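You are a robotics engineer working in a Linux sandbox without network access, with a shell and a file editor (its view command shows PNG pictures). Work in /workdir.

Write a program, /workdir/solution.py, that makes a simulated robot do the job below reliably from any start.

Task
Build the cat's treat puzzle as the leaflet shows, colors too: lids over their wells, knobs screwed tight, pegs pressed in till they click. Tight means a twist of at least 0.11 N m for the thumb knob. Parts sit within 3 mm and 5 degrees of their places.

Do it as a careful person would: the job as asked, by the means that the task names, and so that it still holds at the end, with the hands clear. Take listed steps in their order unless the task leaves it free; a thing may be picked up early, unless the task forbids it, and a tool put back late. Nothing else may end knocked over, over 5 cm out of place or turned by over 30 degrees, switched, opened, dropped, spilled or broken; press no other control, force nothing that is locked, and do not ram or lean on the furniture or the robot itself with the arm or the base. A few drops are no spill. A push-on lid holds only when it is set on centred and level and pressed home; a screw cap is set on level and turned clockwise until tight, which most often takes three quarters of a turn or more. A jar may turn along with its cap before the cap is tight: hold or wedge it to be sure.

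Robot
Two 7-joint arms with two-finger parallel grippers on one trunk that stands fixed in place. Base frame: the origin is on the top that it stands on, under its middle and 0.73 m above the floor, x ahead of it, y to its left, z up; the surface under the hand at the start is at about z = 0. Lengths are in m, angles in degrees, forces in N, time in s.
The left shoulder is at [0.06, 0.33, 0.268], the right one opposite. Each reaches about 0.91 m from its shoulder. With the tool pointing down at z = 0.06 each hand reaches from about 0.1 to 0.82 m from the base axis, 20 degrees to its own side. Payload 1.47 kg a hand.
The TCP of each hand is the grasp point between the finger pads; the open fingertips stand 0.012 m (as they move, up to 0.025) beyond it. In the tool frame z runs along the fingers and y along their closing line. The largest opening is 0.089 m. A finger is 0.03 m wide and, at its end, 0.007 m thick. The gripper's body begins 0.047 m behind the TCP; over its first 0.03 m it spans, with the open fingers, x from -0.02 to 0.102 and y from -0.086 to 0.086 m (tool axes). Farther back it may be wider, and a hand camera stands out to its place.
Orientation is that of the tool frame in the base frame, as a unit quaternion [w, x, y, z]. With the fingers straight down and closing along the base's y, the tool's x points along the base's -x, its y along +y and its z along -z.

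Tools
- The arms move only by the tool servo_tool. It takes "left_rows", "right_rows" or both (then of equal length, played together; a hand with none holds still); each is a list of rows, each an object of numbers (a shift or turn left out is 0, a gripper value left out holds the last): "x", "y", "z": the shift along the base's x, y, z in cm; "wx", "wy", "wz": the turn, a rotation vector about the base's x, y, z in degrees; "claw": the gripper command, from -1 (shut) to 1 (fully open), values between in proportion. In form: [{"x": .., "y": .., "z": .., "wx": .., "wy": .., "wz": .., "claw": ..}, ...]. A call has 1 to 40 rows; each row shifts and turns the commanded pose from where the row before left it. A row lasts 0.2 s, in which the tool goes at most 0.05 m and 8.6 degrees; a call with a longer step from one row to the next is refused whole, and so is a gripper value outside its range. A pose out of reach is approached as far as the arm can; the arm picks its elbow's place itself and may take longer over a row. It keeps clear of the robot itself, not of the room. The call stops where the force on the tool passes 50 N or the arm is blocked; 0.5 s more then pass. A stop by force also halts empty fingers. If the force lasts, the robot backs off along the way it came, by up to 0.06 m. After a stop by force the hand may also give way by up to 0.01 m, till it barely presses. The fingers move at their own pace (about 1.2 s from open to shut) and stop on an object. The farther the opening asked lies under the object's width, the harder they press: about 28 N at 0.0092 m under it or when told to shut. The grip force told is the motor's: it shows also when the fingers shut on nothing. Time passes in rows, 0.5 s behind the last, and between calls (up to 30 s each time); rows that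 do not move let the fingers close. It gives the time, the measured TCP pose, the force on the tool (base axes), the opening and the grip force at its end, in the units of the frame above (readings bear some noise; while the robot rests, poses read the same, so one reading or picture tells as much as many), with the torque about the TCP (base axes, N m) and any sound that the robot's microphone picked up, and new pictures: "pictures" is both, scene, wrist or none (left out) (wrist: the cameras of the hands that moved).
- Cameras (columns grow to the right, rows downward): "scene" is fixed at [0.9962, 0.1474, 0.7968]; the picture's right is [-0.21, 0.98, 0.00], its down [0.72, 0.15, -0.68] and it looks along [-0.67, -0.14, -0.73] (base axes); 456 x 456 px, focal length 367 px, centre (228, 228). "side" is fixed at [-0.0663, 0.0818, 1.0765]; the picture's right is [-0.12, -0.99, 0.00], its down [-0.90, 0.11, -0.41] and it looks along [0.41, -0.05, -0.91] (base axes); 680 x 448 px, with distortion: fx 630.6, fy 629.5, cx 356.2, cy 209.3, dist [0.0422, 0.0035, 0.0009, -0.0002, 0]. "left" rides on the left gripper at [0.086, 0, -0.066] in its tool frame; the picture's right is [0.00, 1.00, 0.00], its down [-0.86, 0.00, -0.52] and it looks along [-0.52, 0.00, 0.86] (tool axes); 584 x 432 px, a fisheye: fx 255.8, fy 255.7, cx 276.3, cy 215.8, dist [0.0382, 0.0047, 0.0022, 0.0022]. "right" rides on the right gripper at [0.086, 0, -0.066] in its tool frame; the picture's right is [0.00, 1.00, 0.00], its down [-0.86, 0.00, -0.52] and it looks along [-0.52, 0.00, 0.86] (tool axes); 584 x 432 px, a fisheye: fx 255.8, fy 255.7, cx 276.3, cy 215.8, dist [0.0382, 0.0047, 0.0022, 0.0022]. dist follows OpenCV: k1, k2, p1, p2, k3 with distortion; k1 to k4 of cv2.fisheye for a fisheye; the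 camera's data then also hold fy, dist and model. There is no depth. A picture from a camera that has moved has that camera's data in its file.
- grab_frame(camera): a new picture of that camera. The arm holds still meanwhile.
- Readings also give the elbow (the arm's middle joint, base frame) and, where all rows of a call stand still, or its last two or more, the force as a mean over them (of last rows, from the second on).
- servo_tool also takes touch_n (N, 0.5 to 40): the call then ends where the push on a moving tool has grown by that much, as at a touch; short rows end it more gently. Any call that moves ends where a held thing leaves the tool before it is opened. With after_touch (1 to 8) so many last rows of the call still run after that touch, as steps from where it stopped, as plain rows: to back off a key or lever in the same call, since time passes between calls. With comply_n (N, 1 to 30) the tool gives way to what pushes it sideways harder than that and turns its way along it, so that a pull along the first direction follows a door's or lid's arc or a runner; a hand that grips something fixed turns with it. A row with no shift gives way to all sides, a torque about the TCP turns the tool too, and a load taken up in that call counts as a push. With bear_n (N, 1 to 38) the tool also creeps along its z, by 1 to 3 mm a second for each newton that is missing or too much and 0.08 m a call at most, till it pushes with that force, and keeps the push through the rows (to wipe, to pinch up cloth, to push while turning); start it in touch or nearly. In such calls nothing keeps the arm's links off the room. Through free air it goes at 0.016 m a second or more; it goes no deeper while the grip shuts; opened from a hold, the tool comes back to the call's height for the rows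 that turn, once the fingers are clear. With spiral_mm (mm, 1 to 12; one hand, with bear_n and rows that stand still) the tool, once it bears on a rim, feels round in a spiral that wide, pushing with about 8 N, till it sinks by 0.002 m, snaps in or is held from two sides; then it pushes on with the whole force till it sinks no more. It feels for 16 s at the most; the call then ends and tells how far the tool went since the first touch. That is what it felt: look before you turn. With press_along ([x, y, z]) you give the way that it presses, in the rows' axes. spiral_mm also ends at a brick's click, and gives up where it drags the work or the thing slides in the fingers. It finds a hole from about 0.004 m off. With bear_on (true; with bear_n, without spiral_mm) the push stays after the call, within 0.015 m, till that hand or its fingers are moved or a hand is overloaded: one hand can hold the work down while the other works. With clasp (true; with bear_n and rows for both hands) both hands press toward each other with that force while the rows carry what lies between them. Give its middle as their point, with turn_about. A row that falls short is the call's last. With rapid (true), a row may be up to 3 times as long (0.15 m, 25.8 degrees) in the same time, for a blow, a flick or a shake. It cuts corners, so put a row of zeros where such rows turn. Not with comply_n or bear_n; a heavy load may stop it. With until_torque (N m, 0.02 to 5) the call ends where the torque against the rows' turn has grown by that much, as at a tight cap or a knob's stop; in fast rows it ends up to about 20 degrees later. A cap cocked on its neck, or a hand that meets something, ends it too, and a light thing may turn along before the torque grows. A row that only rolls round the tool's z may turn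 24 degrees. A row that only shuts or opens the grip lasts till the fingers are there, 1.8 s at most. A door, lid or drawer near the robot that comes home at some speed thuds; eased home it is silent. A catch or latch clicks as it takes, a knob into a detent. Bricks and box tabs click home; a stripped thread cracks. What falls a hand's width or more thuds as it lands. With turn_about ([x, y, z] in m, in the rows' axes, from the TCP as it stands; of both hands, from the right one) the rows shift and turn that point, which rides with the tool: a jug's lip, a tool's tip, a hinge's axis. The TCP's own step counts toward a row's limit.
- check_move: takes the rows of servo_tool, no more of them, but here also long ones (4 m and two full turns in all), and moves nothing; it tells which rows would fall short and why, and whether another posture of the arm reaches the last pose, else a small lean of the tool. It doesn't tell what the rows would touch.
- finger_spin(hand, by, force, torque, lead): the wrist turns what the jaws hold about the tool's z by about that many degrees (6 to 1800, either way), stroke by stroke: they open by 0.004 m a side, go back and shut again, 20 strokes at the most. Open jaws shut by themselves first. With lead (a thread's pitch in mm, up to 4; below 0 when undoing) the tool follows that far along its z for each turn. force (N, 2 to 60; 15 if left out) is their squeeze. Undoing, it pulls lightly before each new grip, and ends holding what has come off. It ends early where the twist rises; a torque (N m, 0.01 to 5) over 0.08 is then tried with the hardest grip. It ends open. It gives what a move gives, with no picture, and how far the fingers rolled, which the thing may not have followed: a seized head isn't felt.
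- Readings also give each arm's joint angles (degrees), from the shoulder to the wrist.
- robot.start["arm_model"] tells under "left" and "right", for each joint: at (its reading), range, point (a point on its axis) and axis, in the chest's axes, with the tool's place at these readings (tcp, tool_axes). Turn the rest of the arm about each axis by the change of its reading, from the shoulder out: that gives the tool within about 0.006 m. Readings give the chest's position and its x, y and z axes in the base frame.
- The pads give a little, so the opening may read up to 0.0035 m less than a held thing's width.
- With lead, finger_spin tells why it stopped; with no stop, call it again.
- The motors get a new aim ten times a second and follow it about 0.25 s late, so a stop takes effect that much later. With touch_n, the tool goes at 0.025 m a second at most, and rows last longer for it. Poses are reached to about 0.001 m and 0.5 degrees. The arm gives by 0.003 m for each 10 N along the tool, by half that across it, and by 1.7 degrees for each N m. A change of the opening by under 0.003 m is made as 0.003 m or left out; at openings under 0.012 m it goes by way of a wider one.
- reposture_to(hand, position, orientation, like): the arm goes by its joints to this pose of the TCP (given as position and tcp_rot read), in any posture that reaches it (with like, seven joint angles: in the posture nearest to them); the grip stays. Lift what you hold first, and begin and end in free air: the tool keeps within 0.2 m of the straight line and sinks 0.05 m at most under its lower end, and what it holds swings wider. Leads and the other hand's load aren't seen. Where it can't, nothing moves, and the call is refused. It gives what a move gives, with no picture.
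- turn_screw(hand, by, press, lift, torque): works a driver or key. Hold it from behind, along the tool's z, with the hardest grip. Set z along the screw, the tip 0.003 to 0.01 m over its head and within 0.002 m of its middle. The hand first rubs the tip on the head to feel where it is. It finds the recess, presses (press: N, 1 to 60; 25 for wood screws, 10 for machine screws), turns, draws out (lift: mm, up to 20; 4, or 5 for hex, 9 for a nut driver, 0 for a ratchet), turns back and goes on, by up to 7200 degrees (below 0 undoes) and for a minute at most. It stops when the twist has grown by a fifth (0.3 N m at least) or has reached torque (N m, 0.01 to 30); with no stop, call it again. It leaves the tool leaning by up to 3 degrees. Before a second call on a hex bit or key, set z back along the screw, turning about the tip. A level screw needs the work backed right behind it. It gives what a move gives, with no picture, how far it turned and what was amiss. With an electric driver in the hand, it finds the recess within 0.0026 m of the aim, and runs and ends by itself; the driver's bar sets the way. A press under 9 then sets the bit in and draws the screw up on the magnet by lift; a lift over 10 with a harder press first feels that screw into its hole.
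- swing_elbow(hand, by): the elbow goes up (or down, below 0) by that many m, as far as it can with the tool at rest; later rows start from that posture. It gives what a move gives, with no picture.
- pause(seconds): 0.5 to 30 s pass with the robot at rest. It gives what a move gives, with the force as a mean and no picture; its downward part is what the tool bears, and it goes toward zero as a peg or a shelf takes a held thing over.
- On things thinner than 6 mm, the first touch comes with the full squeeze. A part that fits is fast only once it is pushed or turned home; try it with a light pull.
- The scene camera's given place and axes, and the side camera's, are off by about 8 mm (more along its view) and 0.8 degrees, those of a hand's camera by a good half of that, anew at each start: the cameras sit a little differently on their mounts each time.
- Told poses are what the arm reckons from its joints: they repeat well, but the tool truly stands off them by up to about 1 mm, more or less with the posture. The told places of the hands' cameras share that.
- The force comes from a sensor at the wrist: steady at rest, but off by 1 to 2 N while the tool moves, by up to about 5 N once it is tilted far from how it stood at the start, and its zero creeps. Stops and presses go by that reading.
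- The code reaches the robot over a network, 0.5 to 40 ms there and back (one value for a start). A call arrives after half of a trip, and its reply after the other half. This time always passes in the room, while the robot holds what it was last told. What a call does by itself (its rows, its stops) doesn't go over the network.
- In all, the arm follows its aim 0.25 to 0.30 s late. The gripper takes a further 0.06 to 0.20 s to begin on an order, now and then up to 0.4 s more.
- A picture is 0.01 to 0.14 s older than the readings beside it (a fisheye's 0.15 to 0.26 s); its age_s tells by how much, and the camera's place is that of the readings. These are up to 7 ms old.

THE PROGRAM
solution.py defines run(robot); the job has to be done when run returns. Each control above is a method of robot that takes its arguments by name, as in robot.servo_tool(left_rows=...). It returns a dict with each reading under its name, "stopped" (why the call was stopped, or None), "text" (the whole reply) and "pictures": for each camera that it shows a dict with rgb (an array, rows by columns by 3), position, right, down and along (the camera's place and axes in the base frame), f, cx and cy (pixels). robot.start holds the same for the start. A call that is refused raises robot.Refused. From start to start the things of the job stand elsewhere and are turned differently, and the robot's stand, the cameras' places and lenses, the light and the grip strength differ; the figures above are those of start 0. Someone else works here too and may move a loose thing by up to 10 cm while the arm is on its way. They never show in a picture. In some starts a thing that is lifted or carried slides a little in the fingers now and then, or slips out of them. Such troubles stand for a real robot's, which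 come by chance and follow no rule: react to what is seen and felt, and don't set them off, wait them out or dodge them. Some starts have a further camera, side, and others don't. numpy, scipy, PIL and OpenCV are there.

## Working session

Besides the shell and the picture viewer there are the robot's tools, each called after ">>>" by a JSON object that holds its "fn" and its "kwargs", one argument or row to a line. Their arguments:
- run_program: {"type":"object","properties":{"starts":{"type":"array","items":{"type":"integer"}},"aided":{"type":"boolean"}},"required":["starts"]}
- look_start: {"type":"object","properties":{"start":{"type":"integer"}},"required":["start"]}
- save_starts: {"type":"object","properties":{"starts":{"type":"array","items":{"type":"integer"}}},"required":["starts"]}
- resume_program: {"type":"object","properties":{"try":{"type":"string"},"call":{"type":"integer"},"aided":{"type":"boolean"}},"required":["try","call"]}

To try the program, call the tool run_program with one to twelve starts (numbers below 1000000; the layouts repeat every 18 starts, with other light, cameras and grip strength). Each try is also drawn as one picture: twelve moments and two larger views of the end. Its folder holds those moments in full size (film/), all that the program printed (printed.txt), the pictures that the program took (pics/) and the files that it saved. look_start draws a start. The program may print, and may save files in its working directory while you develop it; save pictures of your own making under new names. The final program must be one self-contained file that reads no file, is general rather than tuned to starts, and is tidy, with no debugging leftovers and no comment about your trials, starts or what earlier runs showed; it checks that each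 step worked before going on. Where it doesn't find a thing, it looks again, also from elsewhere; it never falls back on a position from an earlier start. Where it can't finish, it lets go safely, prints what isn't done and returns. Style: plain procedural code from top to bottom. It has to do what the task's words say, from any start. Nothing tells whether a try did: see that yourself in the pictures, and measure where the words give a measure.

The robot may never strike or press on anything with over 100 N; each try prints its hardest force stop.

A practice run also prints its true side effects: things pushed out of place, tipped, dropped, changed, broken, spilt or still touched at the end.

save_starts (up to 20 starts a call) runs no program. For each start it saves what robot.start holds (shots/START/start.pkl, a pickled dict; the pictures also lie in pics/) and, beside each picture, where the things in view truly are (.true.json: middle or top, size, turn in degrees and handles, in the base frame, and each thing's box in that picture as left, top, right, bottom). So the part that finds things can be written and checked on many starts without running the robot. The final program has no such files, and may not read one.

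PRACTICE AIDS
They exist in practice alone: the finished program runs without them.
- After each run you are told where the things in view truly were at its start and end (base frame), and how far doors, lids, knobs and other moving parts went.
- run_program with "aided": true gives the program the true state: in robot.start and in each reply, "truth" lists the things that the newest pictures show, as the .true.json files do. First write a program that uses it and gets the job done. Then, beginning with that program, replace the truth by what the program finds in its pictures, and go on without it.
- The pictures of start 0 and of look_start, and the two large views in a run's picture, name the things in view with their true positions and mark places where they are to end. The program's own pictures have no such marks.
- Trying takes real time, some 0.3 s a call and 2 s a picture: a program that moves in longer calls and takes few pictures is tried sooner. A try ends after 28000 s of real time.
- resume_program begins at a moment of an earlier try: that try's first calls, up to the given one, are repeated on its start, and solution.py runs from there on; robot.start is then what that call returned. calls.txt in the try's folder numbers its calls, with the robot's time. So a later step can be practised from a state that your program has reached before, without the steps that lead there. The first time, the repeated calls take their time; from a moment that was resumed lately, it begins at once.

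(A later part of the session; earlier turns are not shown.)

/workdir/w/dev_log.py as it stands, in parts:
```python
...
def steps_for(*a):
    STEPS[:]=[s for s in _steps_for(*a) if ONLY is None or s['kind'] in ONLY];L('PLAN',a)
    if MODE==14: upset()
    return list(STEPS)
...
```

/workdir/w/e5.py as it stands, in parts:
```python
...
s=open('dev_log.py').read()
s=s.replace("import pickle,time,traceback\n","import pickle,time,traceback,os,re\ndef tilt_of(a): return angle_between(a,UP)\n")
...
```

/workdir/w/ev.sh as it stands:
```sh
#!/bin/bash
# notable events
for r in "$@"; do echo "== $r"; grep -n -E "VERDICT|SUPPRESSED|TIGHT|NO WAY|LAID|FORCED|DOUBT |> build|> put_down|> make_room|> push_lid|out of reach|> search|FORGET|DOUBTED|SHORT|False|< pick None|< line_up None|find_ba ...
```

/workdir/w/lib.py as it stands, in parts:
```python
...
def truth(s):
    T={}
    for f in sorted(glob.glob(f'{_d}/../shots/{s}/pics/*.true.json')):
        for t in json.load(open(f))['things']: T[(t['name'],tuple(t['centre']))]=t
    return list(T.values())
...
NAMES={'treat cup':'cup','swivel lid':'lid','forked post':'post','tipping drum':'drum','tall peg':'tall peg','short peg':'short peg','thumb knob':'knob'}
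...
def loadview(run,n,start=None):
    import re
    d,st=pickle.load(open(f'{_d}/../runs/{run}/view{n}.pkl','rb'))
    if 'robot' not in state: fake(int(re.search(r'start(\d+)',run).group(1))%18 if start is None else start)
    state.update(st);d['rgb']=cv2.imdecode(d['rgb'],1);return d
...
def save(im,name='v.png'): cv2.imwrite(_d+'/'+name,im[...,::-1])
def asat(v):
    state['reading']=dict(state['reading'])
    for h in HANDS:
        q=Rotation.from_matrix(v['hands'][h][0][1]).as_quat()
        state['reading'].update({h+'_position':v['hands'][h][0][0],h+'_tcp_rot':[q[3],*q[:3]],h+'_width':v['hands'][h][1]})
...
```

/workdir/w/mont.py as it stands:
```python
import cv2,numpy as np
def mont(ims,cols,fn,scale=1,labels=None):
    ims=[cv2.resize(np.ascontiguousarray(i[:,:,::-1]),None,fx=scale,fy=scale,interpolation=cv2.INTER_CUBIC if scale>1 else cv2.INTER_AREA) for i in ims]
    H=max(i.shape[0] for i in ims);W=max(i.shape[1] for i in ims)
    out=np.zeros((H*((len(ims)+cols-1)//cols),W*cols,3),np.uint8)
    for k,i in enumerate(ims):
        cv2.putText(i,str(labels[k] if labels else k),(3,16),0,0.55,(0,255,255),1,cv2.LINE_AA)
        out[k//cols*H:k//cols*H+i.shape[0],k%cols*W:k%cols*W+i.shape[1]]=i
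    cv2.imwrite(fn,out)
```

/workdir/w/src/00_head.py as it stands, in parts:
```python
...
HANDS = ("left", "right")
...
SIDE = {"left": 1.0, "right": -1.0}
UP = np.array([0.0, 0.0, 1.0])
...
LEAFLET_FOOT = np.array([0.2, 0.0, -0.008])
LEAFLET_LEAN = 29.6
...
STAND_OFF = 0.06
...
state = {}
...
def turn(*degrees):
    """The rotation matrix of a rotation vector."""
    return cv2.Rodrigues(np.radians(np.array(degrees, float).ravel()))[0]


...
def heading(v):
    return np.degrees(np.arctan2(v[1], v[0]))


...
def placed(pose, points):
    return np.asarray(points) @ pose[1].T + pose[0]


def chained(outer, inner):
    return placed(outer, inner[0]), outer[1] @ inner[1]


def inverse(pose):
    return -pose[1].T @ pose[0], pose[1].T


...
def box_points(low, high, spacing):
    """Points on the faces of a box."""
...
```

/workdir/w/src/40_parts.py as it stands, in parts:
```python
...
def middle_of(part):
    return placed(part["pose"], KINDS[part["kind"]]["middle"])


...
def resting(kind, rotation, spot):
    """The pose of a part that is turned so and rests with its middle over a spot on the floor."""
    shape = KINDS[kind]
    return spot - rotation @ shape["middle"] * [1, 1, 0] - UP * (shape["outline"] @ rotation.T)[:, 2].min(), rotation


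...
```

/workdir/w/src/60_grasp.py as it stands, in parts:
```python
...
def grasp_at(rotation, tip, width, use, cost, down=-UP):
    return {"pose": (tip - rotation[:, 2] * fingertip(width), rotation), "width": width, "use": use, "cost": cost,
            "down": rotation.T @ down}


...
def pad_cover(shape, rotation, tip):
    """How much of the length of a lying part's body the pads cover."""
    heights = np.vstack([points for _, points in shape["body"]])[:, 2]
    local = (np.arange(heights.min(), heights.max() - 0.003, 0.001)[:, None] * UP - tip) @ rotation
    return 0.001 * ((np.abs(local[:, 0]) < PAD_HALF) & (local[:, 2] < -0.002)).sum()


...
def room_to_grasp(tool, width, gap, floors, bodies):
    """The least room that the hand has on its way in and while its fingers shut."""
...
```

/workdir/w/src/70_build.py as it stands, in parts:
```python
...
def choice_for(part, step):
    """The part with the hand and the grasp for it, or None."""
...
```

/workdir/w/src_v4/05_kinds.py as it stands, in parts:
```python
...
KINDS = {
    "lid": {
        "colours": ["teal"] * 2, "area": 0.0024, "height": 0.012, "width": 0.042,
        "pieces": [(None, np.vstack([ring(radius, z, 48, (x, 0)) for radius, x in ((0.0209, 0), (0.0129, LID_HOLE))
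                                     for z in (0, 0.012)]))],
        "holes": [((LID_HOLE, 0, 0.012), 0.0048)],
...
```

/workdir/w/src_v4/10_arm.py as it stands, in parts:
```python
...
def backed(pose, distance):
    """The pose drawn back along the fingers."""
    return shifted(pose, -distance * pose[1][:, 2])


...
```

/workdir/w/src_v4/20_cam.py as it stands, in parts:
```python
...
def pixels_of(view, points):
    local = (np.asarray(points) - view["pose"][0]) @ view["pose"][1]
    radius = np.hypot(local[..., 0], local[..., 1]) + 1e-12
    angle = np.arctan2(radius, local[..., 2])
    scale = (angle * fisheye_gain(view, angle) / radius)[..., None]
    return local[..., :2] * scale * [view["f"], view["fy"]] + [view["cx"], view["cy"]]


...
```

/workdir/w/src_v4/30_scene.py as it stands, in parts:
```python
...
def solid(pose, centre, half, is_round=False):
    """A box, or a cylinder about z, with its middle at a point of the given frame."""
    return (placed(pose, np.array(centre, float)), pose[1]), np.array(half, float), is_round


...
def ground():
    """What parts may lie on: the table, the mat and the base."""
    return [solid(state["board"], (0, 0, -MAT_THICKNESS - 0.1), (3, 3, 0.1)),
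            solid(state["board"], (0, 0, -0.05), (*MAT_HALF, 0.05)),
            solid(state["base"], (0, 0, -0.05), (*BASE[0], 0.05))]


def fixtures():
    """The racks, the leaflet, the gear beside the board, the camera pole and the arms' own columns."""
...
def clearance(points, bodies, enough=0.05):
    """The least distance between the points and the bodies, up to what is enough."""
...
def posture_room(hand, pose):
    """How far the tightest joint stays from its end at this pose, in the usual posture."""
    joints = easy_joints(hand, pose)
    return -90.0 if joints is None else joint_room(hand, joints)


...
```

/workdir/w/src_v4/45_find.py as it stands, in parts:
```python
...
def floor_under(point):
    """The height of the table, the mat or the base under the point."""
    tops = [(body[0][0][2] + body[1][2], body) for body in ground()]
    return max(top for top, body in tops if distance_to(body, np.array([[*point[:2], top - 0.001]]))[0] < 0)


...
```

View /workdir/runs/021_start8/film.png

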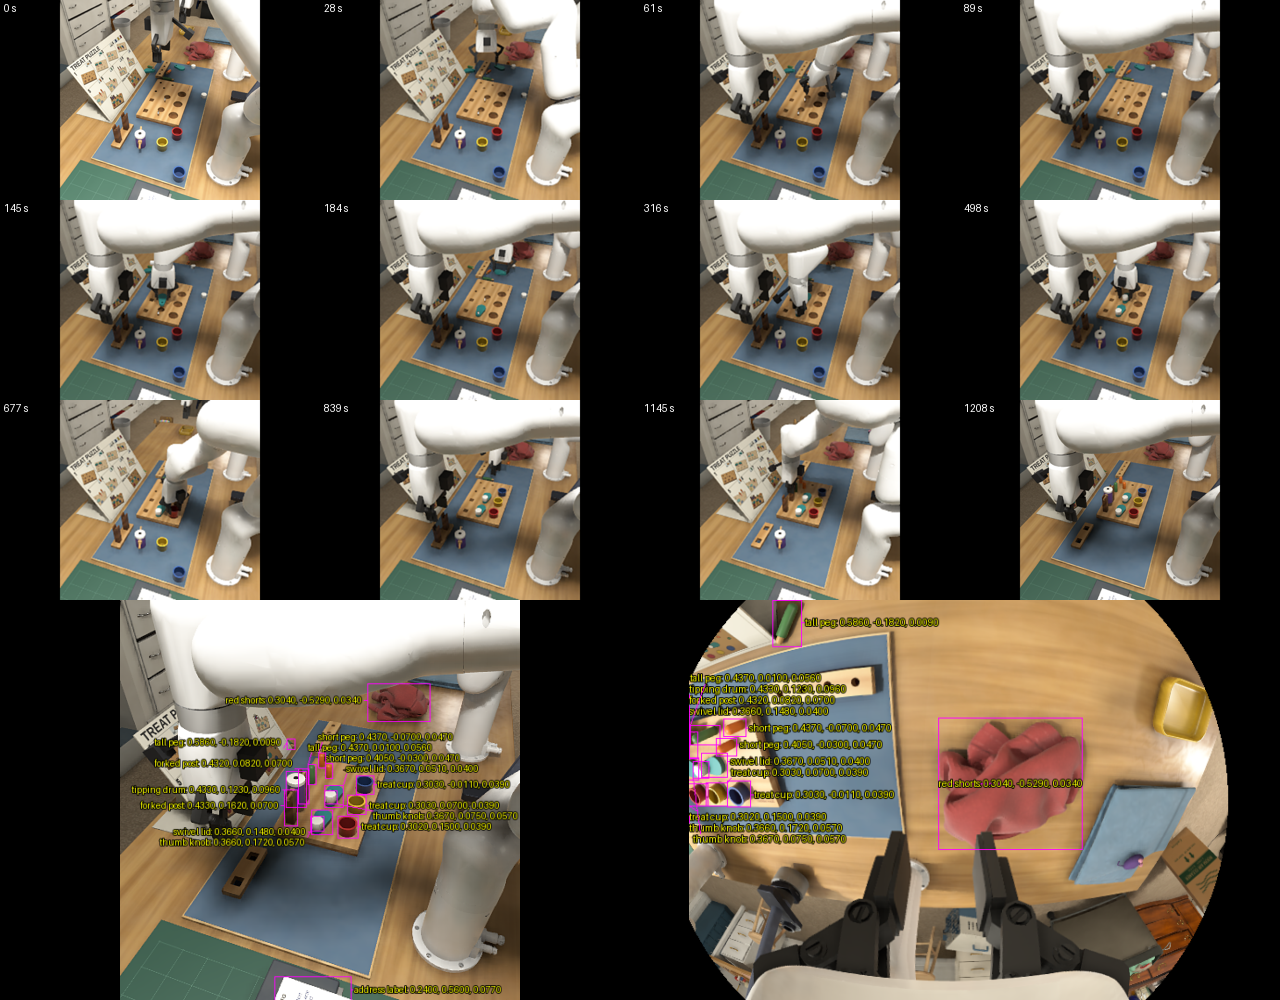

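```bash
cd /workdir/w; cat lib.py; python3 - <<'E'
from lib import *
ims=[]
for n in (62,63):
    v=loadview('021_start8',n);asat(v);im=v['rgb'][...,::-1].copy()
    for b in fixtures()[2:4]:
        P=placed(b[0],box_points(-b[1],b[1],0.006));
        L=np.abs(box_points(-b[1],b[1],0.006));edge=((L>b[1]-1e-6).sum(1)>=2)
        for p in pixels_of(v,P[edge]): cv2.circle(im,(int(p[0]),int(p[1])),0,(0,0,255),-1)
    ims.append(cv2.resize(im,None,fx=1.4,fy=1.4))
cv2.imwrite('v.png',np.hstack(ims))
print(state['board'])
E
```

```text
import glob,os,pickle,json,time,types
_d=os.path.dirname(os.path.abspath(__file__))
exec(''.join(open(f).read() for f in sorted(glob.glob(_d+'/src/*.py'))))
from mont import mont
np.set_printoptions(precision=4,suppress=True,linewidth=200)
def fake(s):
    st=pickle.load(open(f'{_d}/../shots/{s}/start.pkl','rb'))
    state.update(robot=types.SimpleNamespace(start=st,Refused=KeyError),reading=st,mount={h:np.zeros(6) for h in HANDS},chest=(np.array(st['chest position']),np.array(st['chest axes']).T))
    begin(state['robot'])
    return st
def truth(s):
    T={}
    for f in sorted(glob.glob(f'{_d}/../shots/{s}/pics/*.true.json')):
        for t in json.load(open(f))['things']: T[(t['name'],tuple(t['centre']))]=t
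    return list(T.values())
def ortho(v,x0,x1,y0,y1,z,res,grid=None):
    X,Y=np.meshgrid(np.arange(x1,x0,-res),np.arange(y1,y0,-res),indexing='ij')
    uv=pixels_of(v,np.stack([X,Y,X*0+z],-1)).astype(np.float32)
    im=cv2.remap(v['rgb'],uv[...,0],uv[...,1],cv2.INTER_CUBIC)
    if grid:
        n=int(round(grid/res));im[::n,::4]=(255,0,0);im[::4,::n]=(255,0,0)
    return im
def old(d):
    h=d[1];q=Rotation.from_matrix(d[3][1]).as_quat()
    state['reading']={h+'_position':d[3][0],h+'_tcp_rot':[q[3],*q[:3]],h+'_width':d[4]}
    return as_view(h,d[2])
def draw(im,v,P,col=(0,255,0),sc=1,off=(0,0),line=False):
    uv=(pixels_of(v,P)-off+0.5)*sc-0.5
    if line: cv2.polylines(im,[np.round(uv*16).astype(np.int32)],True,col,1,cv2.LINE_AA,4)
    else:
        for u in uv: cv2.circle(im,tuple(int(a) for a in np.round(u*16)),12,col,-1,cv2.LINE_AA,4)
def tri(obs):
    A=np.zeros((3,3));b=np.zeros(3)
    for v,uv in obs:
        d=rays_of(v,np.array(uv,float));M=np.eye(3)-np.outer(d,d);A+=M;b+=M@v['pose'][0]
    return np.linalg.solve(A,b)
def crop(v,P,half=55,sc=3):
    u=np.round(pixels_of(v,np.array(P))).astype(int);im=cv2.copyMakeBorder(v['rgb'],200,200,200,200,0)[u[1]+200-half:u[1]+200+half,u[0]+200-half:u[0]+200+half]
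    return cv2.resize(im,None,fx=sc,fy=sc,interpolation=cv2.INTER_CUBIC),u-half
NAMES={'treat cup':'cup','swivel lid':'lid','forked post':'post','tipping drum':'drum','tall peg':'tall peg','short peg':'short peg','thumb knob':'knob'}
def true_pose(t):
    k=NAMES[t['name']];c=np.array(t['centre'])
    if 'peg' in k: R=turn(0,0,t['yaw'])@turn(t['tilt'],0,0)
    else: R=turn(0,0,t['yaw']+180*(k=='lid'))
    off=np.array([0.0165 if k=='lid' else 0,0,KINDS[k]['height']/2])
    return c-R@off,R

def outline(im,v,part,sc=1,off=(0,0),col=(0,255,0)):
    K=KINDS[part['kind']];p=part['pose']
    for c,P in K['pieces']:
        W=placed(p,P);h=cv2.convexHull(pixels_of(v,W).astype(np.float32),returnPoints=False)[:,0];W=W[h]
        W=np.vstack([np.linspace(a,b,5,endpoint=False) for a,b in zip(W,np.roll(W,-1,0))]);draw(im,v,W,col,sc,off,True)
    for c,r in K['holes']: draw(im,v,placed(p,ring(r)+c),(255,0,255),sc,off,True)
def shown(v,part,half=65,sc=2):
    im,off=crop(v,middle_of(part),half,sc);outline(im,v,part,sc,off);return im
def versus(part,T):
    c=middle_of(part);t=min([t for t in T if NAMES.get(t['name'])==part['kind']],key=lambda t:np.linalg.norm(c-t['centre']))
    R=part['pose'][1]
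    if 'peg' in part['kind']: dy=wrapped(heading(R[:,2])-t['yaw']-90,180);dt=abs(tilt_of(R[:,2])-90)-abs(t['tilt']-90)
    else: dy=0 if part['kind'] in('cup','knob') else wrapped(heading(R[:,0])-t['yaw']-180*(part['kind']=='lid'),360 if part['kind']=='lid' else 180);dt=tilt_of(R[:,2])-t['tilt']
    return f"{part['kind']:9s} {part['colour']:6s} at {np.array(t['centre'])} err {((c-t['centre'])*1000).round(1)} yaw {dy:.1f} tilt {dt:.1f} score {part.get('score',0):.2f} cover {part.get('cover',0):.2f}"
def load_survey(s):
    fake(s);V,st=pickle.load(open(f'{_d}/../runs/008_start{s}/survey.pkl','rb'));state.update(st);return V

def loadview(run,n,start=None):
    import re
    d,st=pickle.load(open(f'{_d}/../runs/{run}/view{n}.pkl','rb'))
    if 'robot' not in state: fake(int(re.search(r'start(\d+)',run).group(1))%18 if start is None else start)
    state.update(st);d['rgb']=cv2.imdecode(d['rgb'],1);return d
def tilt_of(a): return angle_between(a,UP)
def save(im,name='v.png'): cv2.imwrite(_d+'/'+name,im[...,::-1])
def asat(v):
    state['reading']=dict(state['reading'])
    for h in HANDS:
        q=Rotation.from_matrix(v['hands'][h][0][1]).as_quat()
        state['reading'].update({h+'_position':v['hands'][h][0][0],h+'_tcp_rot':[q[3],*q[:3]],h+'_width':v['hands'][h][1]})
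import __main__
class Refused(Exception): pass
__main__.Refused=Refused
(array([0.3609, 0.0509, 0.0092]), array([[ 1.    ,  0.0064, -0.    ],
       [-0.0064,  1.    , -0.    ],
       [ 0.    ,  0.    ,  1.    ]]))
```

View /workdir/w/v.png

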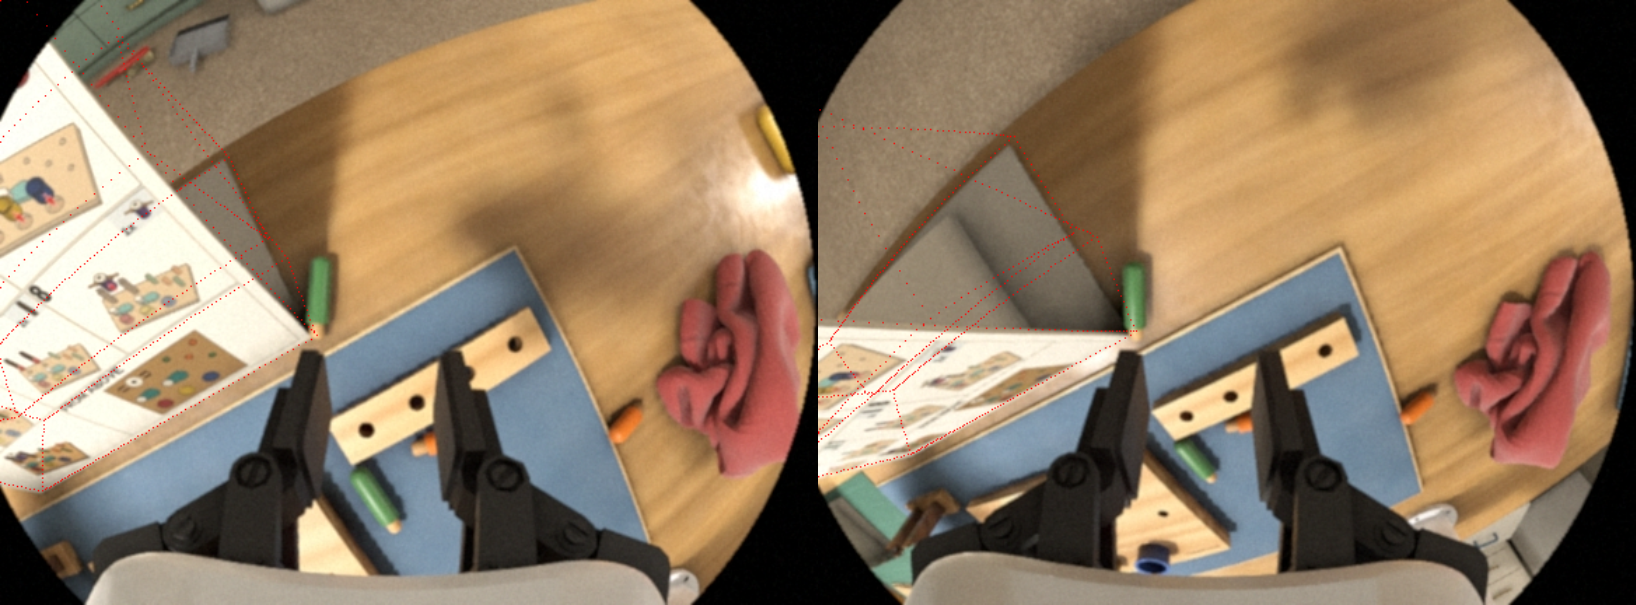

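```bash
cd /workdir/w; python3 - <<'E'
from lib import *
for run in ('021_start8','013_start8'):
  last=None
  print(run,[ (t['centre'],t['yaw'],t['tilt']) for t in truth(8) if t['name']=='tall peg'])
  for n in range(200):
    try: d,st=pickle.load(open(f'../runs/{run}/view{n}.pkl','rb'))
    except: break
    for t in d['truth'] or []:
        if t['name']=='tall peg' and t['centre'][0]>0.5:
            k=(t['centre'],t['yaw'],t['tilt'])
            if k!=last: print(n,d['call'],k)
            last=k
E
grep -n -E "^ *(5[0-9]|6[0-2]) " ../runs/021_start8/calls.txt | cut -c1-100 | head -3;  ls ../runs | grep -E "start8$"
```

```text
021_start8 [([0.415, -0.139, 0.018], 91.0, 90), ([0.555, -0.229, 0.015], 52.0, 104)]
0 4 ([0.555, -0.229, 0.015], 52.0, 104)
34 144 ([0.555, -0.228, 0.015], 52.0, 104)
35 155 ([0.586, -0.182, 0.009], 58.0, 90)
013_start8 [([0.415, -0.139, 0.018], 91.0, 90), ([0.555, -0.229, 0.015], 52.0, 104)]
0 4 ([0.555, -0.229, 0.015], 52.0, 104)
27 105 ([0.555, -0.229, 0.015], 53.0, 104)
29 117 ([0.555, -0.228, 0.015], 53.0, 104)
34 141 ([0.556, -0.228, 0.015], 53.0, 104)
35 157 ([0.585, -0.179, 0.009], 61.0, 90)
50:50 83.0 s grab_frame
51:51 85.2 s servo_tool
52:52 86.3 s pause
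013_start8
014_start8
021_start8
```

```bash
cd /workdir/w; cat > t79.py <<'E'
from lib import *
v=loadview('021_start8',90);asat(v)
state['reading']=dict(state['reading'])
p=[p for p in state['parts'] if p['kind']=='tall peg' and 'seat' not in p][0];print(middle_of(p),p['pose'][1][:,2])
shape=KINDS['tall peg']
floors=ground();board=state['board'];leaflet=chained(board,(LEAFLET_FOOT,turn(0,LEAFLET_LEAN,0)))
thick=fixtures()[2:4];thin=[solid(leaflet,(0.003,0,0.153),(0.003,0.213,0.155)),solid(board,(0.3,0,-0.008),(0.1,0.212,0.002))]
R=[]
down=-p['pose'][1][2];yaw=heading(down);down=turn(0,0,yaw)[:,0]
for roll,end,reach,share,pitch in itertools.product((0,10,-10,15,-15,20,-20,30,-30),(1,-1),(0.007,0.005,0.003),(0.65,0.85,1.0,1.08),(0,20,-20,35,-35,45,-45)):
    inward=turn(0,0,roll)@down;across=np.array([-end*UP,np.cross(inward,-end*UP),inward]).T
    rotation,tip=across@turn(0,pitch,0),share*0.067*UP+(reach-abs(pitch)/4000)*inward
    c=pad_cover(shape,rotation,tip)
    if c<=0.004: continue
    g=grasp_at(rotation,tip,0.018,'move',0,down);tool=chained(p['pose'],g['pose'])
    r=[room_to_grasp(tool,0.018,0.003,floors,b) for b in ([],thick,thin)]
    R.append((r[2],r[1],r[0],roll,end,reach,share,pitch,c,posture_room('right',tool),posture_room('right',backed(tool,STAND_OFF)),posture_room('left',tool)))
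R.sort(reverse=True)
for r in R[:40]: print(np.round(np.array(r[:3])*1000,1),r[3:9],np.round(r[9:]))
E
python3 t79.py
```

```text
[ 0.5853 -0.1813  0.0078] [ 0.8372 -0.5468 -0.0095]
[ 7. -7.  7.] (0, 1, 0.005, 0.65, 45, np.float64(0.006)) [ 25. -90. -90.]
[  6.5 -13.7   6.5] (0, 1, 0.005, 0.65, 35, np.float64(0.007)) [ 22.  25. -90.]
[  6.5 -13.7   6.5] (0, -1, 0.005, 0.65, -35, np.float64(0.007)) [ 61.  52. -90.]
[ 5. -7.  5.] (0, 1, 0.007, 0.65, 45, np.float64(0.01)) [ 25. -90. -90.]
[  4.5 -13.7   4.5] (0, 1, 0.007, 0.65, 35, np.float64(0.011)) [ 22.  25. -90.]
[  4.5 -13.7   4.5] (0, -1, 0.007, 0.65, -35, np.float64(0.011)) [ 61.  52. -90.]
[3.8 0.5 3.8] (10, 1, 0.005, 0.65, 45, np.float64(0.006)) [ 14.  21. -90.]
[ 3.3 -2.1  3.3] (10, 1, 0.005, 0.65, 35, np.float64(0.007)) [ 11.  14. -90.]
[ 3.3 -2.1  3.3] (10, -1, 0.005, 0.65, -35, np.float64(0.007)) [ 67.  65. -90.]
[  3.3 -24.2   3.3] (-10, 1, 0.005, 0.65, 35, np.float64(0.007)) [ 32. -90. -90.]
[2.3 2.3 2.3] (15, 1, 0.005, 0.65, 45, np.float64(0.006)) [  8.  13. -90.]
[1.9 0.2 1.9] (10, 1, 0.007, 0.65, 45, np.float64(0.01)) [ 14.  21. -90.]
[ 1.9 -0.8  1.9] (20, 1, 0.003, 1.0, 0, np.float64(0.012)) [  2.   6. -90.]
[ 1.9 -0.8  1.9] (20, -1, 0.003, 1.0, 0, np.float64(0.012)) [ 18.  24. -90.]
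[1.8 1.3 1.8] (15, 1, 0.005, 0.65, 35, np.float64(0.007)) [  6.   8. -90.]
[1.8 1.3 1.8] (15, -1, 0.005, 0.65, -35, np.float64(0.007)) [ 68.  68. -90.]
[  1.6 -17.3   3.8] (-10, 1, 0.005, 0.65, 45, np.float64(0.006)) [-90. -90. -90.]
[ 1.4 -2.4  1.4] (10, 1, 0.007, 0.65, 35, np.float64(0.011)) [ 11.  14. -90.]
[ 1.4 -2.4  1.4] (10, -1, 0.007, 0.65, -35, np.float64(0.011)) [ 66.  65. -90.]
[  1.4 -23.9   1.4] (-10, 1, 0.007, 0.65, 35, np.float64(0.011)) [ 32. -90. -90.]
[  1.  -17.    1.9] (-10, 1, 0.007, 0.65, 45, np.float64(0.01)) [-90. -90. -90.]
[ 1.  -5.6  1. ] (10, 1, 0.007, 0.85, 20, np.float64(0.006)) [ 12.  14. -90.]
[ 1.  -5.6  1. ] (10, -1, 0.007, 0.85, -20, np.float64(0.006)) [ 54.  62. -90.]
[0.8 0.8 0.8] (20, 1, 0.005, 0.65, 45, np.float64(0.006)) [  3.   7. -90.]
[ 0.7 -6.3  3.3] (15, 1, 0.003, 1.08, 0, np.float64(0.006)) [ 11.  15. -90.]
[ 0.7 -6.3  3.3] (15, -1, 0.003, 1.08, 0, np.float64(0.006)) [ 22.  28. -90.]
[ 0.5 -4.9  1.5] (15, 1, 0.005, 0.65, 20, np.float64(0.01)) [  6.   8. -90.]
[ 0.5 -4.9  1.5] (15, -1, 0.005, 0.65, -20, np.float64(0.01)) [ 50.  57. -90.]
[0.4 0.4 0.4] (15, 1, 0.007, 0.65, 45, np.float64(0.01)) [  8.  13. -90.]
[0.4 0.4 0.4] (20, 1, 0.005, 0.65, 35, np.float64(0.007)) [  0.   2. -90.]
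[0.4 0.4 0.4] (20, -1, 0.005, 0.65, -35, np.float64(0.007)) [ 70.  70. -90.]
[ 0.3 -6.7  1.4] (15, 1, 0.005, 1.08, 0, np.float64(0.006)) [ 11.  15. -90.]
[ 0.3 -6.7  1.4] (15, -1, 0.005, 1.08, 0, np.float64(0.006)) [ 22.  27. -90.]
[ 0.1 -1.   0.1] (20, 1, 0.005, 0.65, 20, np.float64(0.01)) [ -0.   2. -90.]
[ 0.1 -1.   0.1] (20, -1, 0.005, 0.65, -20, np.float64(0.01)) [ 48.  55. -90.]
[-0.  -1.4 -0. ] (20, 1, 0.005, 1.0, 0, np.float64(0.012)) [  2.   6. -90.]
[-0.  -1.4 -0. ] (20, -1, 0.005, 1.0, 0, np.float64(0.012)) [ 18.  24. -90.]
[-0.1 -0.1 -0.1] (20, 1, 0.007, 0.65, 45, np.float64(0.01)) [  3.   7. -90.]
[-0.1 -0.1 -0.1] (15, 1, 0.007, 0.65, 35, np.float64(0.011)) [  6.   8. -90.]
[-0.1 -0.1 -0.1] (15, -1, 0.007, 0.65, -35, np.float64(0.011)) [ 68.  68. -90.]
```

```bash
cd /workdir/w; nproc; cat > t80.py <<'E'
from lib import *
import sys,multiprocessing as mp
v=loadview('021_start8',90);asat(v)
state['reading']=dict(state['reading'])
state['parts']=[];state['held']={}
S={s['kind']:s for s in steps_for(['red','yellow','blue'],['tall peg','short peg','short peg','tall peg'])}
def one(seed):
    g=np.random.default_rng(seed)
    kind=['tall peg','short peg','lid','knob','cup','post','drum','tall peg'][seed%8]
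    for _ in range(1000):
        spot=placed(state['board'],(g.uniform(-0.22,0.3),g.uniform(-0.45,0.45),0));spot[2]=floor_under(spot)
        if spot[2]>0.02: continue
        R=turn(0,0,g.uniform(0,360))@KINDS[kind]['rests'][0][0]
        pose=resting(kind,R,spot);pts=np.vstack([placed(pose,KINDS[kind]['outline']),placed(pose,np.linspace(0,KINDS[kind]['height'],8)[:,None]*UP)])
        l=placed(inverse(state['board']),spot)
        if l[0]>0.2 and abs(l[1])<0.21: continue
        if clearance(pts+0.001*UP,ground()+fixtures())>0.0005: break
    p={'kind':kind,'colour':KINDS[kind]['colours'][0],'pose':pose}
    state['parts']=[p]
    for h in HANDS:
        state['reading'][h+'_position']=[0.4,SIDE[h]*0.43,0.6]
    c=choice_for(p,S[kind])
    return kind,l,heading(R[:,2] if 'peg' in kind else R[:,0]),None if c is None else c[2]['use']
if __name__=='__main__':
    R=mp.Pool().map(one,range(int(sys.argv[1])))
    im=np.full((700,1200,3),255,np.uint8)
    def px(p): l=placed(inverse(state['board']),p);return (int(600-l[1]*1100),int(420-l[0]*1100))
    for b in ground()[1:]+fixtures():
        P=placed(b[0],box_points(-b[1],b[1],1));cv2.polylines(im,[cv2.convexHull(np.array([px(p) for p in P]))],True,(0,0,0))
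    for k,l,y,u in R:
        q=px(placed(state['board'],l));cv2.circle(im,q,2 if u else 4,(255,0,0) if u is None else (0,0,255) if u=='move' else (0,180,0),-1)
        if u is None: cv2.putText(im,k[:5],q,0,0.4,(255,0,0))
    save(im)
    for k in KINDS: print(k,sum(r[0]==k for r in R),sum(r[0]==k and r[3] is None for r in R))
E
time python3 t80.py 2400
```

```text
2
lid 300 6
knob 300 0
cup 300 0
short peg 300 4
tall peg 600 7
post 300 4
drum 300 1
real	7m21.167s
user	14m19.549s
sys	0m0.195s
```

View /workdir/w/v.png

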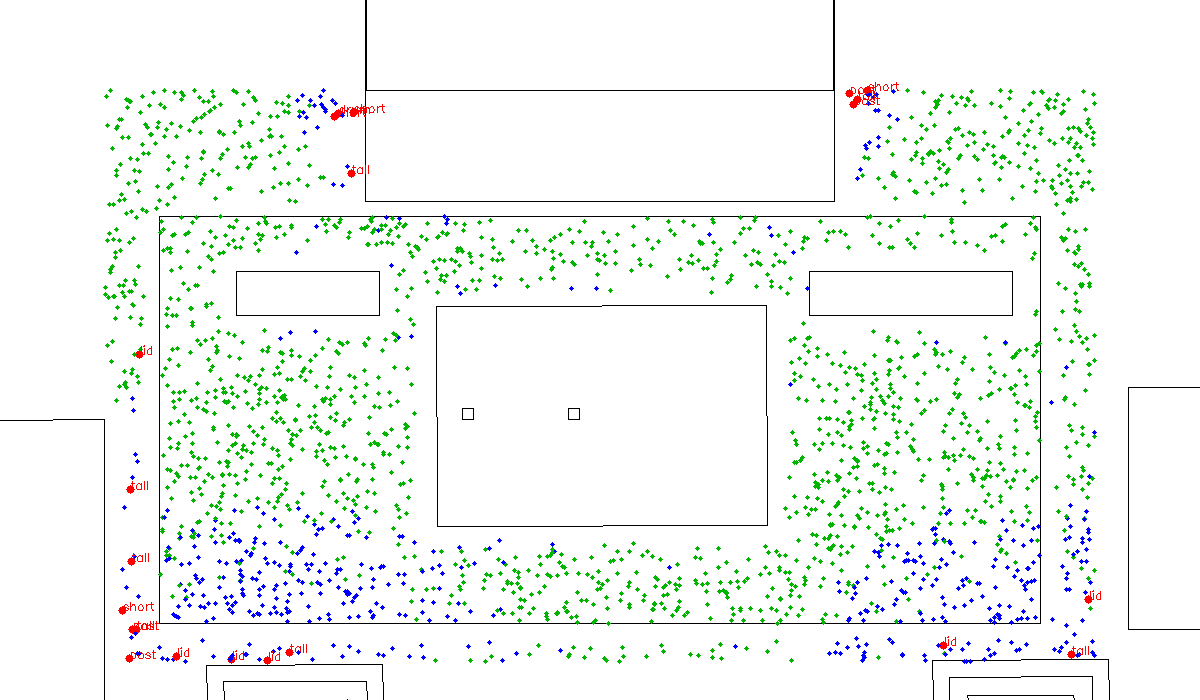

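```bash
cd /workdir/w; python3 - <<'E'
from lib import *
for s in range(18):
    T=truth(s)
    print(s,[(t['name'][:6],t['centre'],t['yaw'],t['tilt']) for t in T if t['name'] in NAMES and (abs(t['tilt']-90)>3 and t['tilt']>3 or t['centre'][0]>0.53)])
E
./ev.sh 021_start15 021_start1501 | head -70
```

```text
0 [('swivel', [0.554, -0.324, 0.013], 61.0, 14)]
1 [('swivel', [0.366, -0.413, 0.013], -96.0, 11), ('short ', [0.55, -0.325, 0.009], -155.0, 90)]
2 [('swivel', [0.5, -0.358, 0.012], 172.0, 22)]
3 [('short ', [0.537, -0.229, 0.018], 90.0, 90), ('short ', [0.559, -0.325, 0.009], 103.0, 90)]
4 [('swivel', [0.538, -0.354, 0.014], -132.0, 15)]
5 [('short ', [0.534, -0.288, 0.018], -177.0, 90)]
6 [('tall p', [0.588, -0.348, 0.009], 174.0, 90)]
7 [('swivel', [0.556, -0.229, 0.013], 137.0, 13)]
8 [('swivel', [0.552, -0.194, 0.014], -1.0, 12), ('short ', [0.347, -0.368, 0.013], -132.0, 72), ('tall p', [0.555, -0.229, 0.015], 52.0, 104)]
9 [('swivel', [0.538, -0.356, 0.014], -109.0, 13), ('short ', [0.535, -0.072, 0.018], 176.0, 90)]
10 []
11 [('short ', [0.596, -0.248, 0.009], 44.0, 90), ('tall p', [0.572, -0.177, 0.012], 73.0, 95)]
12 [('treat ', [0.311, 0.465, 0.025], 177.0, 13), ('swivel', [0.358, -0.365, 0.012], 40.0, 12), ('tall p', [0.538, -0.274, 0.018], 171.0, 90)]
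13 [('short ', [0.375, -0.362, 0.014], -33.0, 108), ('short ', [0.534, -0.344, 0.018], -115.0, 90)]
14 [('swivel', [0.389, -0.356, 0.013], -2.0, 21), ('short ', [0.538, -0.242, 0.018], -148.0, 90)]
15 [('swivel', [0.537, -0.35, 0.015], -55.0, 16), ('tall p', [0.557, -0.254, 0.015], -32.0, 104)]
16 [('short ', [0.597, -0.365, 0.009], -41.0, 90)]
17 [('treat ', [0.229, 0.408, 0.026], -113.0, 18)]
== 021_start15
197: 145 389.5 > build (<step knob white [0.002 0.025 0.013]
   218: 158 416.0 > put_down (right,<step knob white [0.002 0.025 0.013]>)
327: 215 640.6 > build (<step cup yellow [-0.062 0.02 -0.014
   348: 228 666.8 > put_down (left,<step cup yellow [-0.062 0.02 -0.014]>)
527: 337 827.3 > build (<step short peg orange [ 0.04 -0.08 
   530: 337 827.3 > make_room (<step short peg orange [ 0.04 -0.08 -0.012]>)
   547: 351 853.2 < close_on False  
   548: 351 853.2 < pick None  
   552: 351 853.2 > make_room (<step short peg orange [ 0.04 -0.08 -0.012]>)
   559: 354 862.2 doubt DOUBT <green tall peg [ 0.5582 -0.2541 0.0151] tilt103.3 yaw94.9>
   560: 354 862.2 confirmed False <green tall peg [ 0.5582 -0.2541 0.0151] tilt103.3 yaw94.9>
   561: 354 862.2 < pick None  
   563: 354 862.2 > search ()
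   566: 362 873.7 FORGET <green tall peg [ 0.5582 -0.2541 0.0151] tilt103.3 yaw94.9>
   580: 369 887.7 > push_lid (left,<teal lid [0.3603 0.0526 0.0393] tilt0.1 yaw75.8>,14.241234810526805)
   588: 379 904.5 > push_lid (left,<teal lid [0.3609 0.0525 0.0395] tilt0.1 yaw76.3>,13.688537065952033)
   596: 389 921.6 > push_lid (left,<teal lid [0.3609 0.0526 0.0393] tilt0.1 yaw77.0>,13.101459737372636)
   604: 399 938.8 > push_lid (left,<teal lid [0.3608 0.0525 0.0395] tilt0.1 yaw76.8>,13.09455785232683)
   612: 409 955.3 > push_lid (left,<teal lid [0.3613 0.0523 0.0396] tilt0.1 yaw78.3>,11.762082728706844)
   620: 419 971.5 > push_lid (left,<teal lid [0.3678 0.0519 0.0395] tilt0.1 yaw93.7>,-3.585338563899313)
   624: 426 983.4 < close_lid False  
   645: 439 1005.2 > put_down (right,<step short peg orange [ 0.04 -0.08 -0.012]>)
957: 643 1301.9 > build (<step drum white [0.068 0.072 0.025
   1038: 675 1351.5 VERDICT OK [] []
== 021_start1501
103: 93 158.7 > build (<step lid teal [ 0.002 -0.015 0. ]>)
   150: 120 199.8 < sits_right False  
   151: 120 199.8 doubt DOUBT <teal lid [0.3664 0.0511 0.04 ] tilt0.2 yaw89.9>
   152: 120 199.8 < set_in False  
   153: 120 199.8 > search ()
   156: 129 216.8 FORGET <teal lid [0.3664 0.0511 0.04 ] tilt0.2 yaw89.9>
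265: 188 450.3 > build (<step knob white [0.002 0.025 0.013]
   286: 200 472.6 > put_down (right,<step knob white [0.002 0.025 0.013]>)
347: 233 678.9 > build (<step cup red [-0.062 0.1 -0.014]>)
   368: 246 704.5 > put_down (left,<step cup red [-0.062 0.1 -0.014]>)
424: 272 745.6 > build (<step cup yellow [-0.062 0.02 -0.014
   445: 284 768.7 > put_down (left,<step cup yellow [-0.062 0.02 -0.014]>)
501: 313 815.8 > build (<step cup blue [-0.062 -0.06 -0.014]
   522: 324 837.4 > put_down (left,<step cup blue [-0.062 -0.06 -0.014]>)
583: 356 883.3 > build (<step short peg orange [ 0.072 -0.12
   605: 369 910.1 > put_down (right,<step short peg orange [ 0.072 -0.12 -0.012]>)
   678: 419 983.5  left {} [ 0.4376 -0.0687 0.0975] F [0.7 1. 1.2] w 0.0 heard: snap / stopped in row 1 (left hand): the force on the tool passed its lim
687: 423 987.7 > build (<step short peg orange [ 0.04 -0.08 
   708: 436 1014.6 > put_down (right,<step short peg orange [ 0.04 -0.08 -0.012]>)
783: 486 1089.6 > build (<step tall peg green [ 0.072 -0.04 
   806: 499 1119.5 > put_down (left,<step tall peg green [ 0.072 -0.04 -0.012]>)
   847: 525 1172.0  right {'touch_n': 4} [0.3973 0.2542 0.1149] F [ 0. -0.2 0.6] w 0.0315 right hand out of reach, approached as far as the arm can: row 
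   848: 526 1173.7 < close_on False  
   850: 530 1194.2  left {} [0.3731 0.339 0.3242] F [0.8 0.9 0.3] w 0.0175 left hand out of reach, approached as far as the arm can: row 18 (row 18: join
   851: 530 1194.2 route TIGHT left -18.2 top 0.35
   852: 530 1194.2 NO WAY left [[0.4001 0.43 0.3 ] tilt0.0 yaw180.0]
   853: 530 1194.2 SUPPRESSED command("reposture_to", hand=hand, position=goal[0].tolist(), orientation=[w, x, y, z],
   868: 531 1195.2  left {} [0.3724 0.34 0.3263] F [ 1. 0.5 -0.2] w 0.0175 left hand out of reach, approached as far as the arm can: row 1 (row 1: joint 
   869: 532 1196.6 travel SHORT left [[0.3745 0.3456 0.1058] tilt45.1 yaw-65.1] [[0.372 0.3393 0.2389] tilt18.7 yaw-119.2] [-107.2 -48.3 59.6 136.2 -120.
   870: 533 1198.9  left {} [0.3634 0.3419 0.2562] F [ 0.8 1. -0.3] w 0.0175 left hand out of reach, approached as far as the arm can: row 8 (row 8: join
   871: 533 1198.9 route TIGHT left -1.4 top 0.35
   872: 534 1200.9  left {'touch_n': 8} [0.363 0.3432 0.2897] F [ 1.2 0.7 -0.1] w 0.0175 left hand out of reach, approached as far as the arm can: row 2 
   874: 535 1204.1 SUPPRESSED command("reposture_to", hand=hand, position=goal[0].tolist(), orientation=[w, x, y, z],
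   889: 536 1206.3  left {} [0.3624 0.353 0.2858] F [ 1. 0.6 -0.1] w 0.0175 left hand out of reach, approached as far as the arm can: row 7 (row 7: joint
   890: 537 1207.4 travel SHORT left [[0.3345 0.3457 0.1058] tilt45.1 yaw-65.1] [[0.362 0.3525 0.2289] tilt38.4 yaw-94.4] [-102.6 -92.1 42.9 159.8 -100.8
   891: 537 1207.4 < hand_over False  
   892: 537 1207.4 > put_down (left,<step tall peg green [ 0.072 -0.04 -0.012]>)
   899: 537 1207.4 route TIGHT left 2.8 top 0.35
   900: 538 1210.8  left {} [0.3618 0.3541 0.3016] F [0.4 0.8 0.2] w 0.0175 left hand out of reach, approached as far as the arm can: row 4 (row 4: joint
   901: 539 1211.8  left {} [0.3605 0.3562 0.3001] F [0.9 0.5 0.4] w 0.0175 left hand out of reach, approached as far as the arm can: row 2 (row 2: joint
   902: 539 1211.8 route TIGHT left -2.6 top 0.35
   903: 540 1212.9  left {'touch_n': 8} [0.3593 0.3577 0.3113] F [0.4 0.7 0. ] w 0.0175 left hand out of reach, approached as far as the arm can: row 1 (
   905: 541 1214.4 SUPPRESSED command("reposture_to", hand=hand, position=goal[0].tolist(), orientation=[w, x, y, z],
   920: 541 1214.4 route TIGHT left 5.3 top 0.35
```

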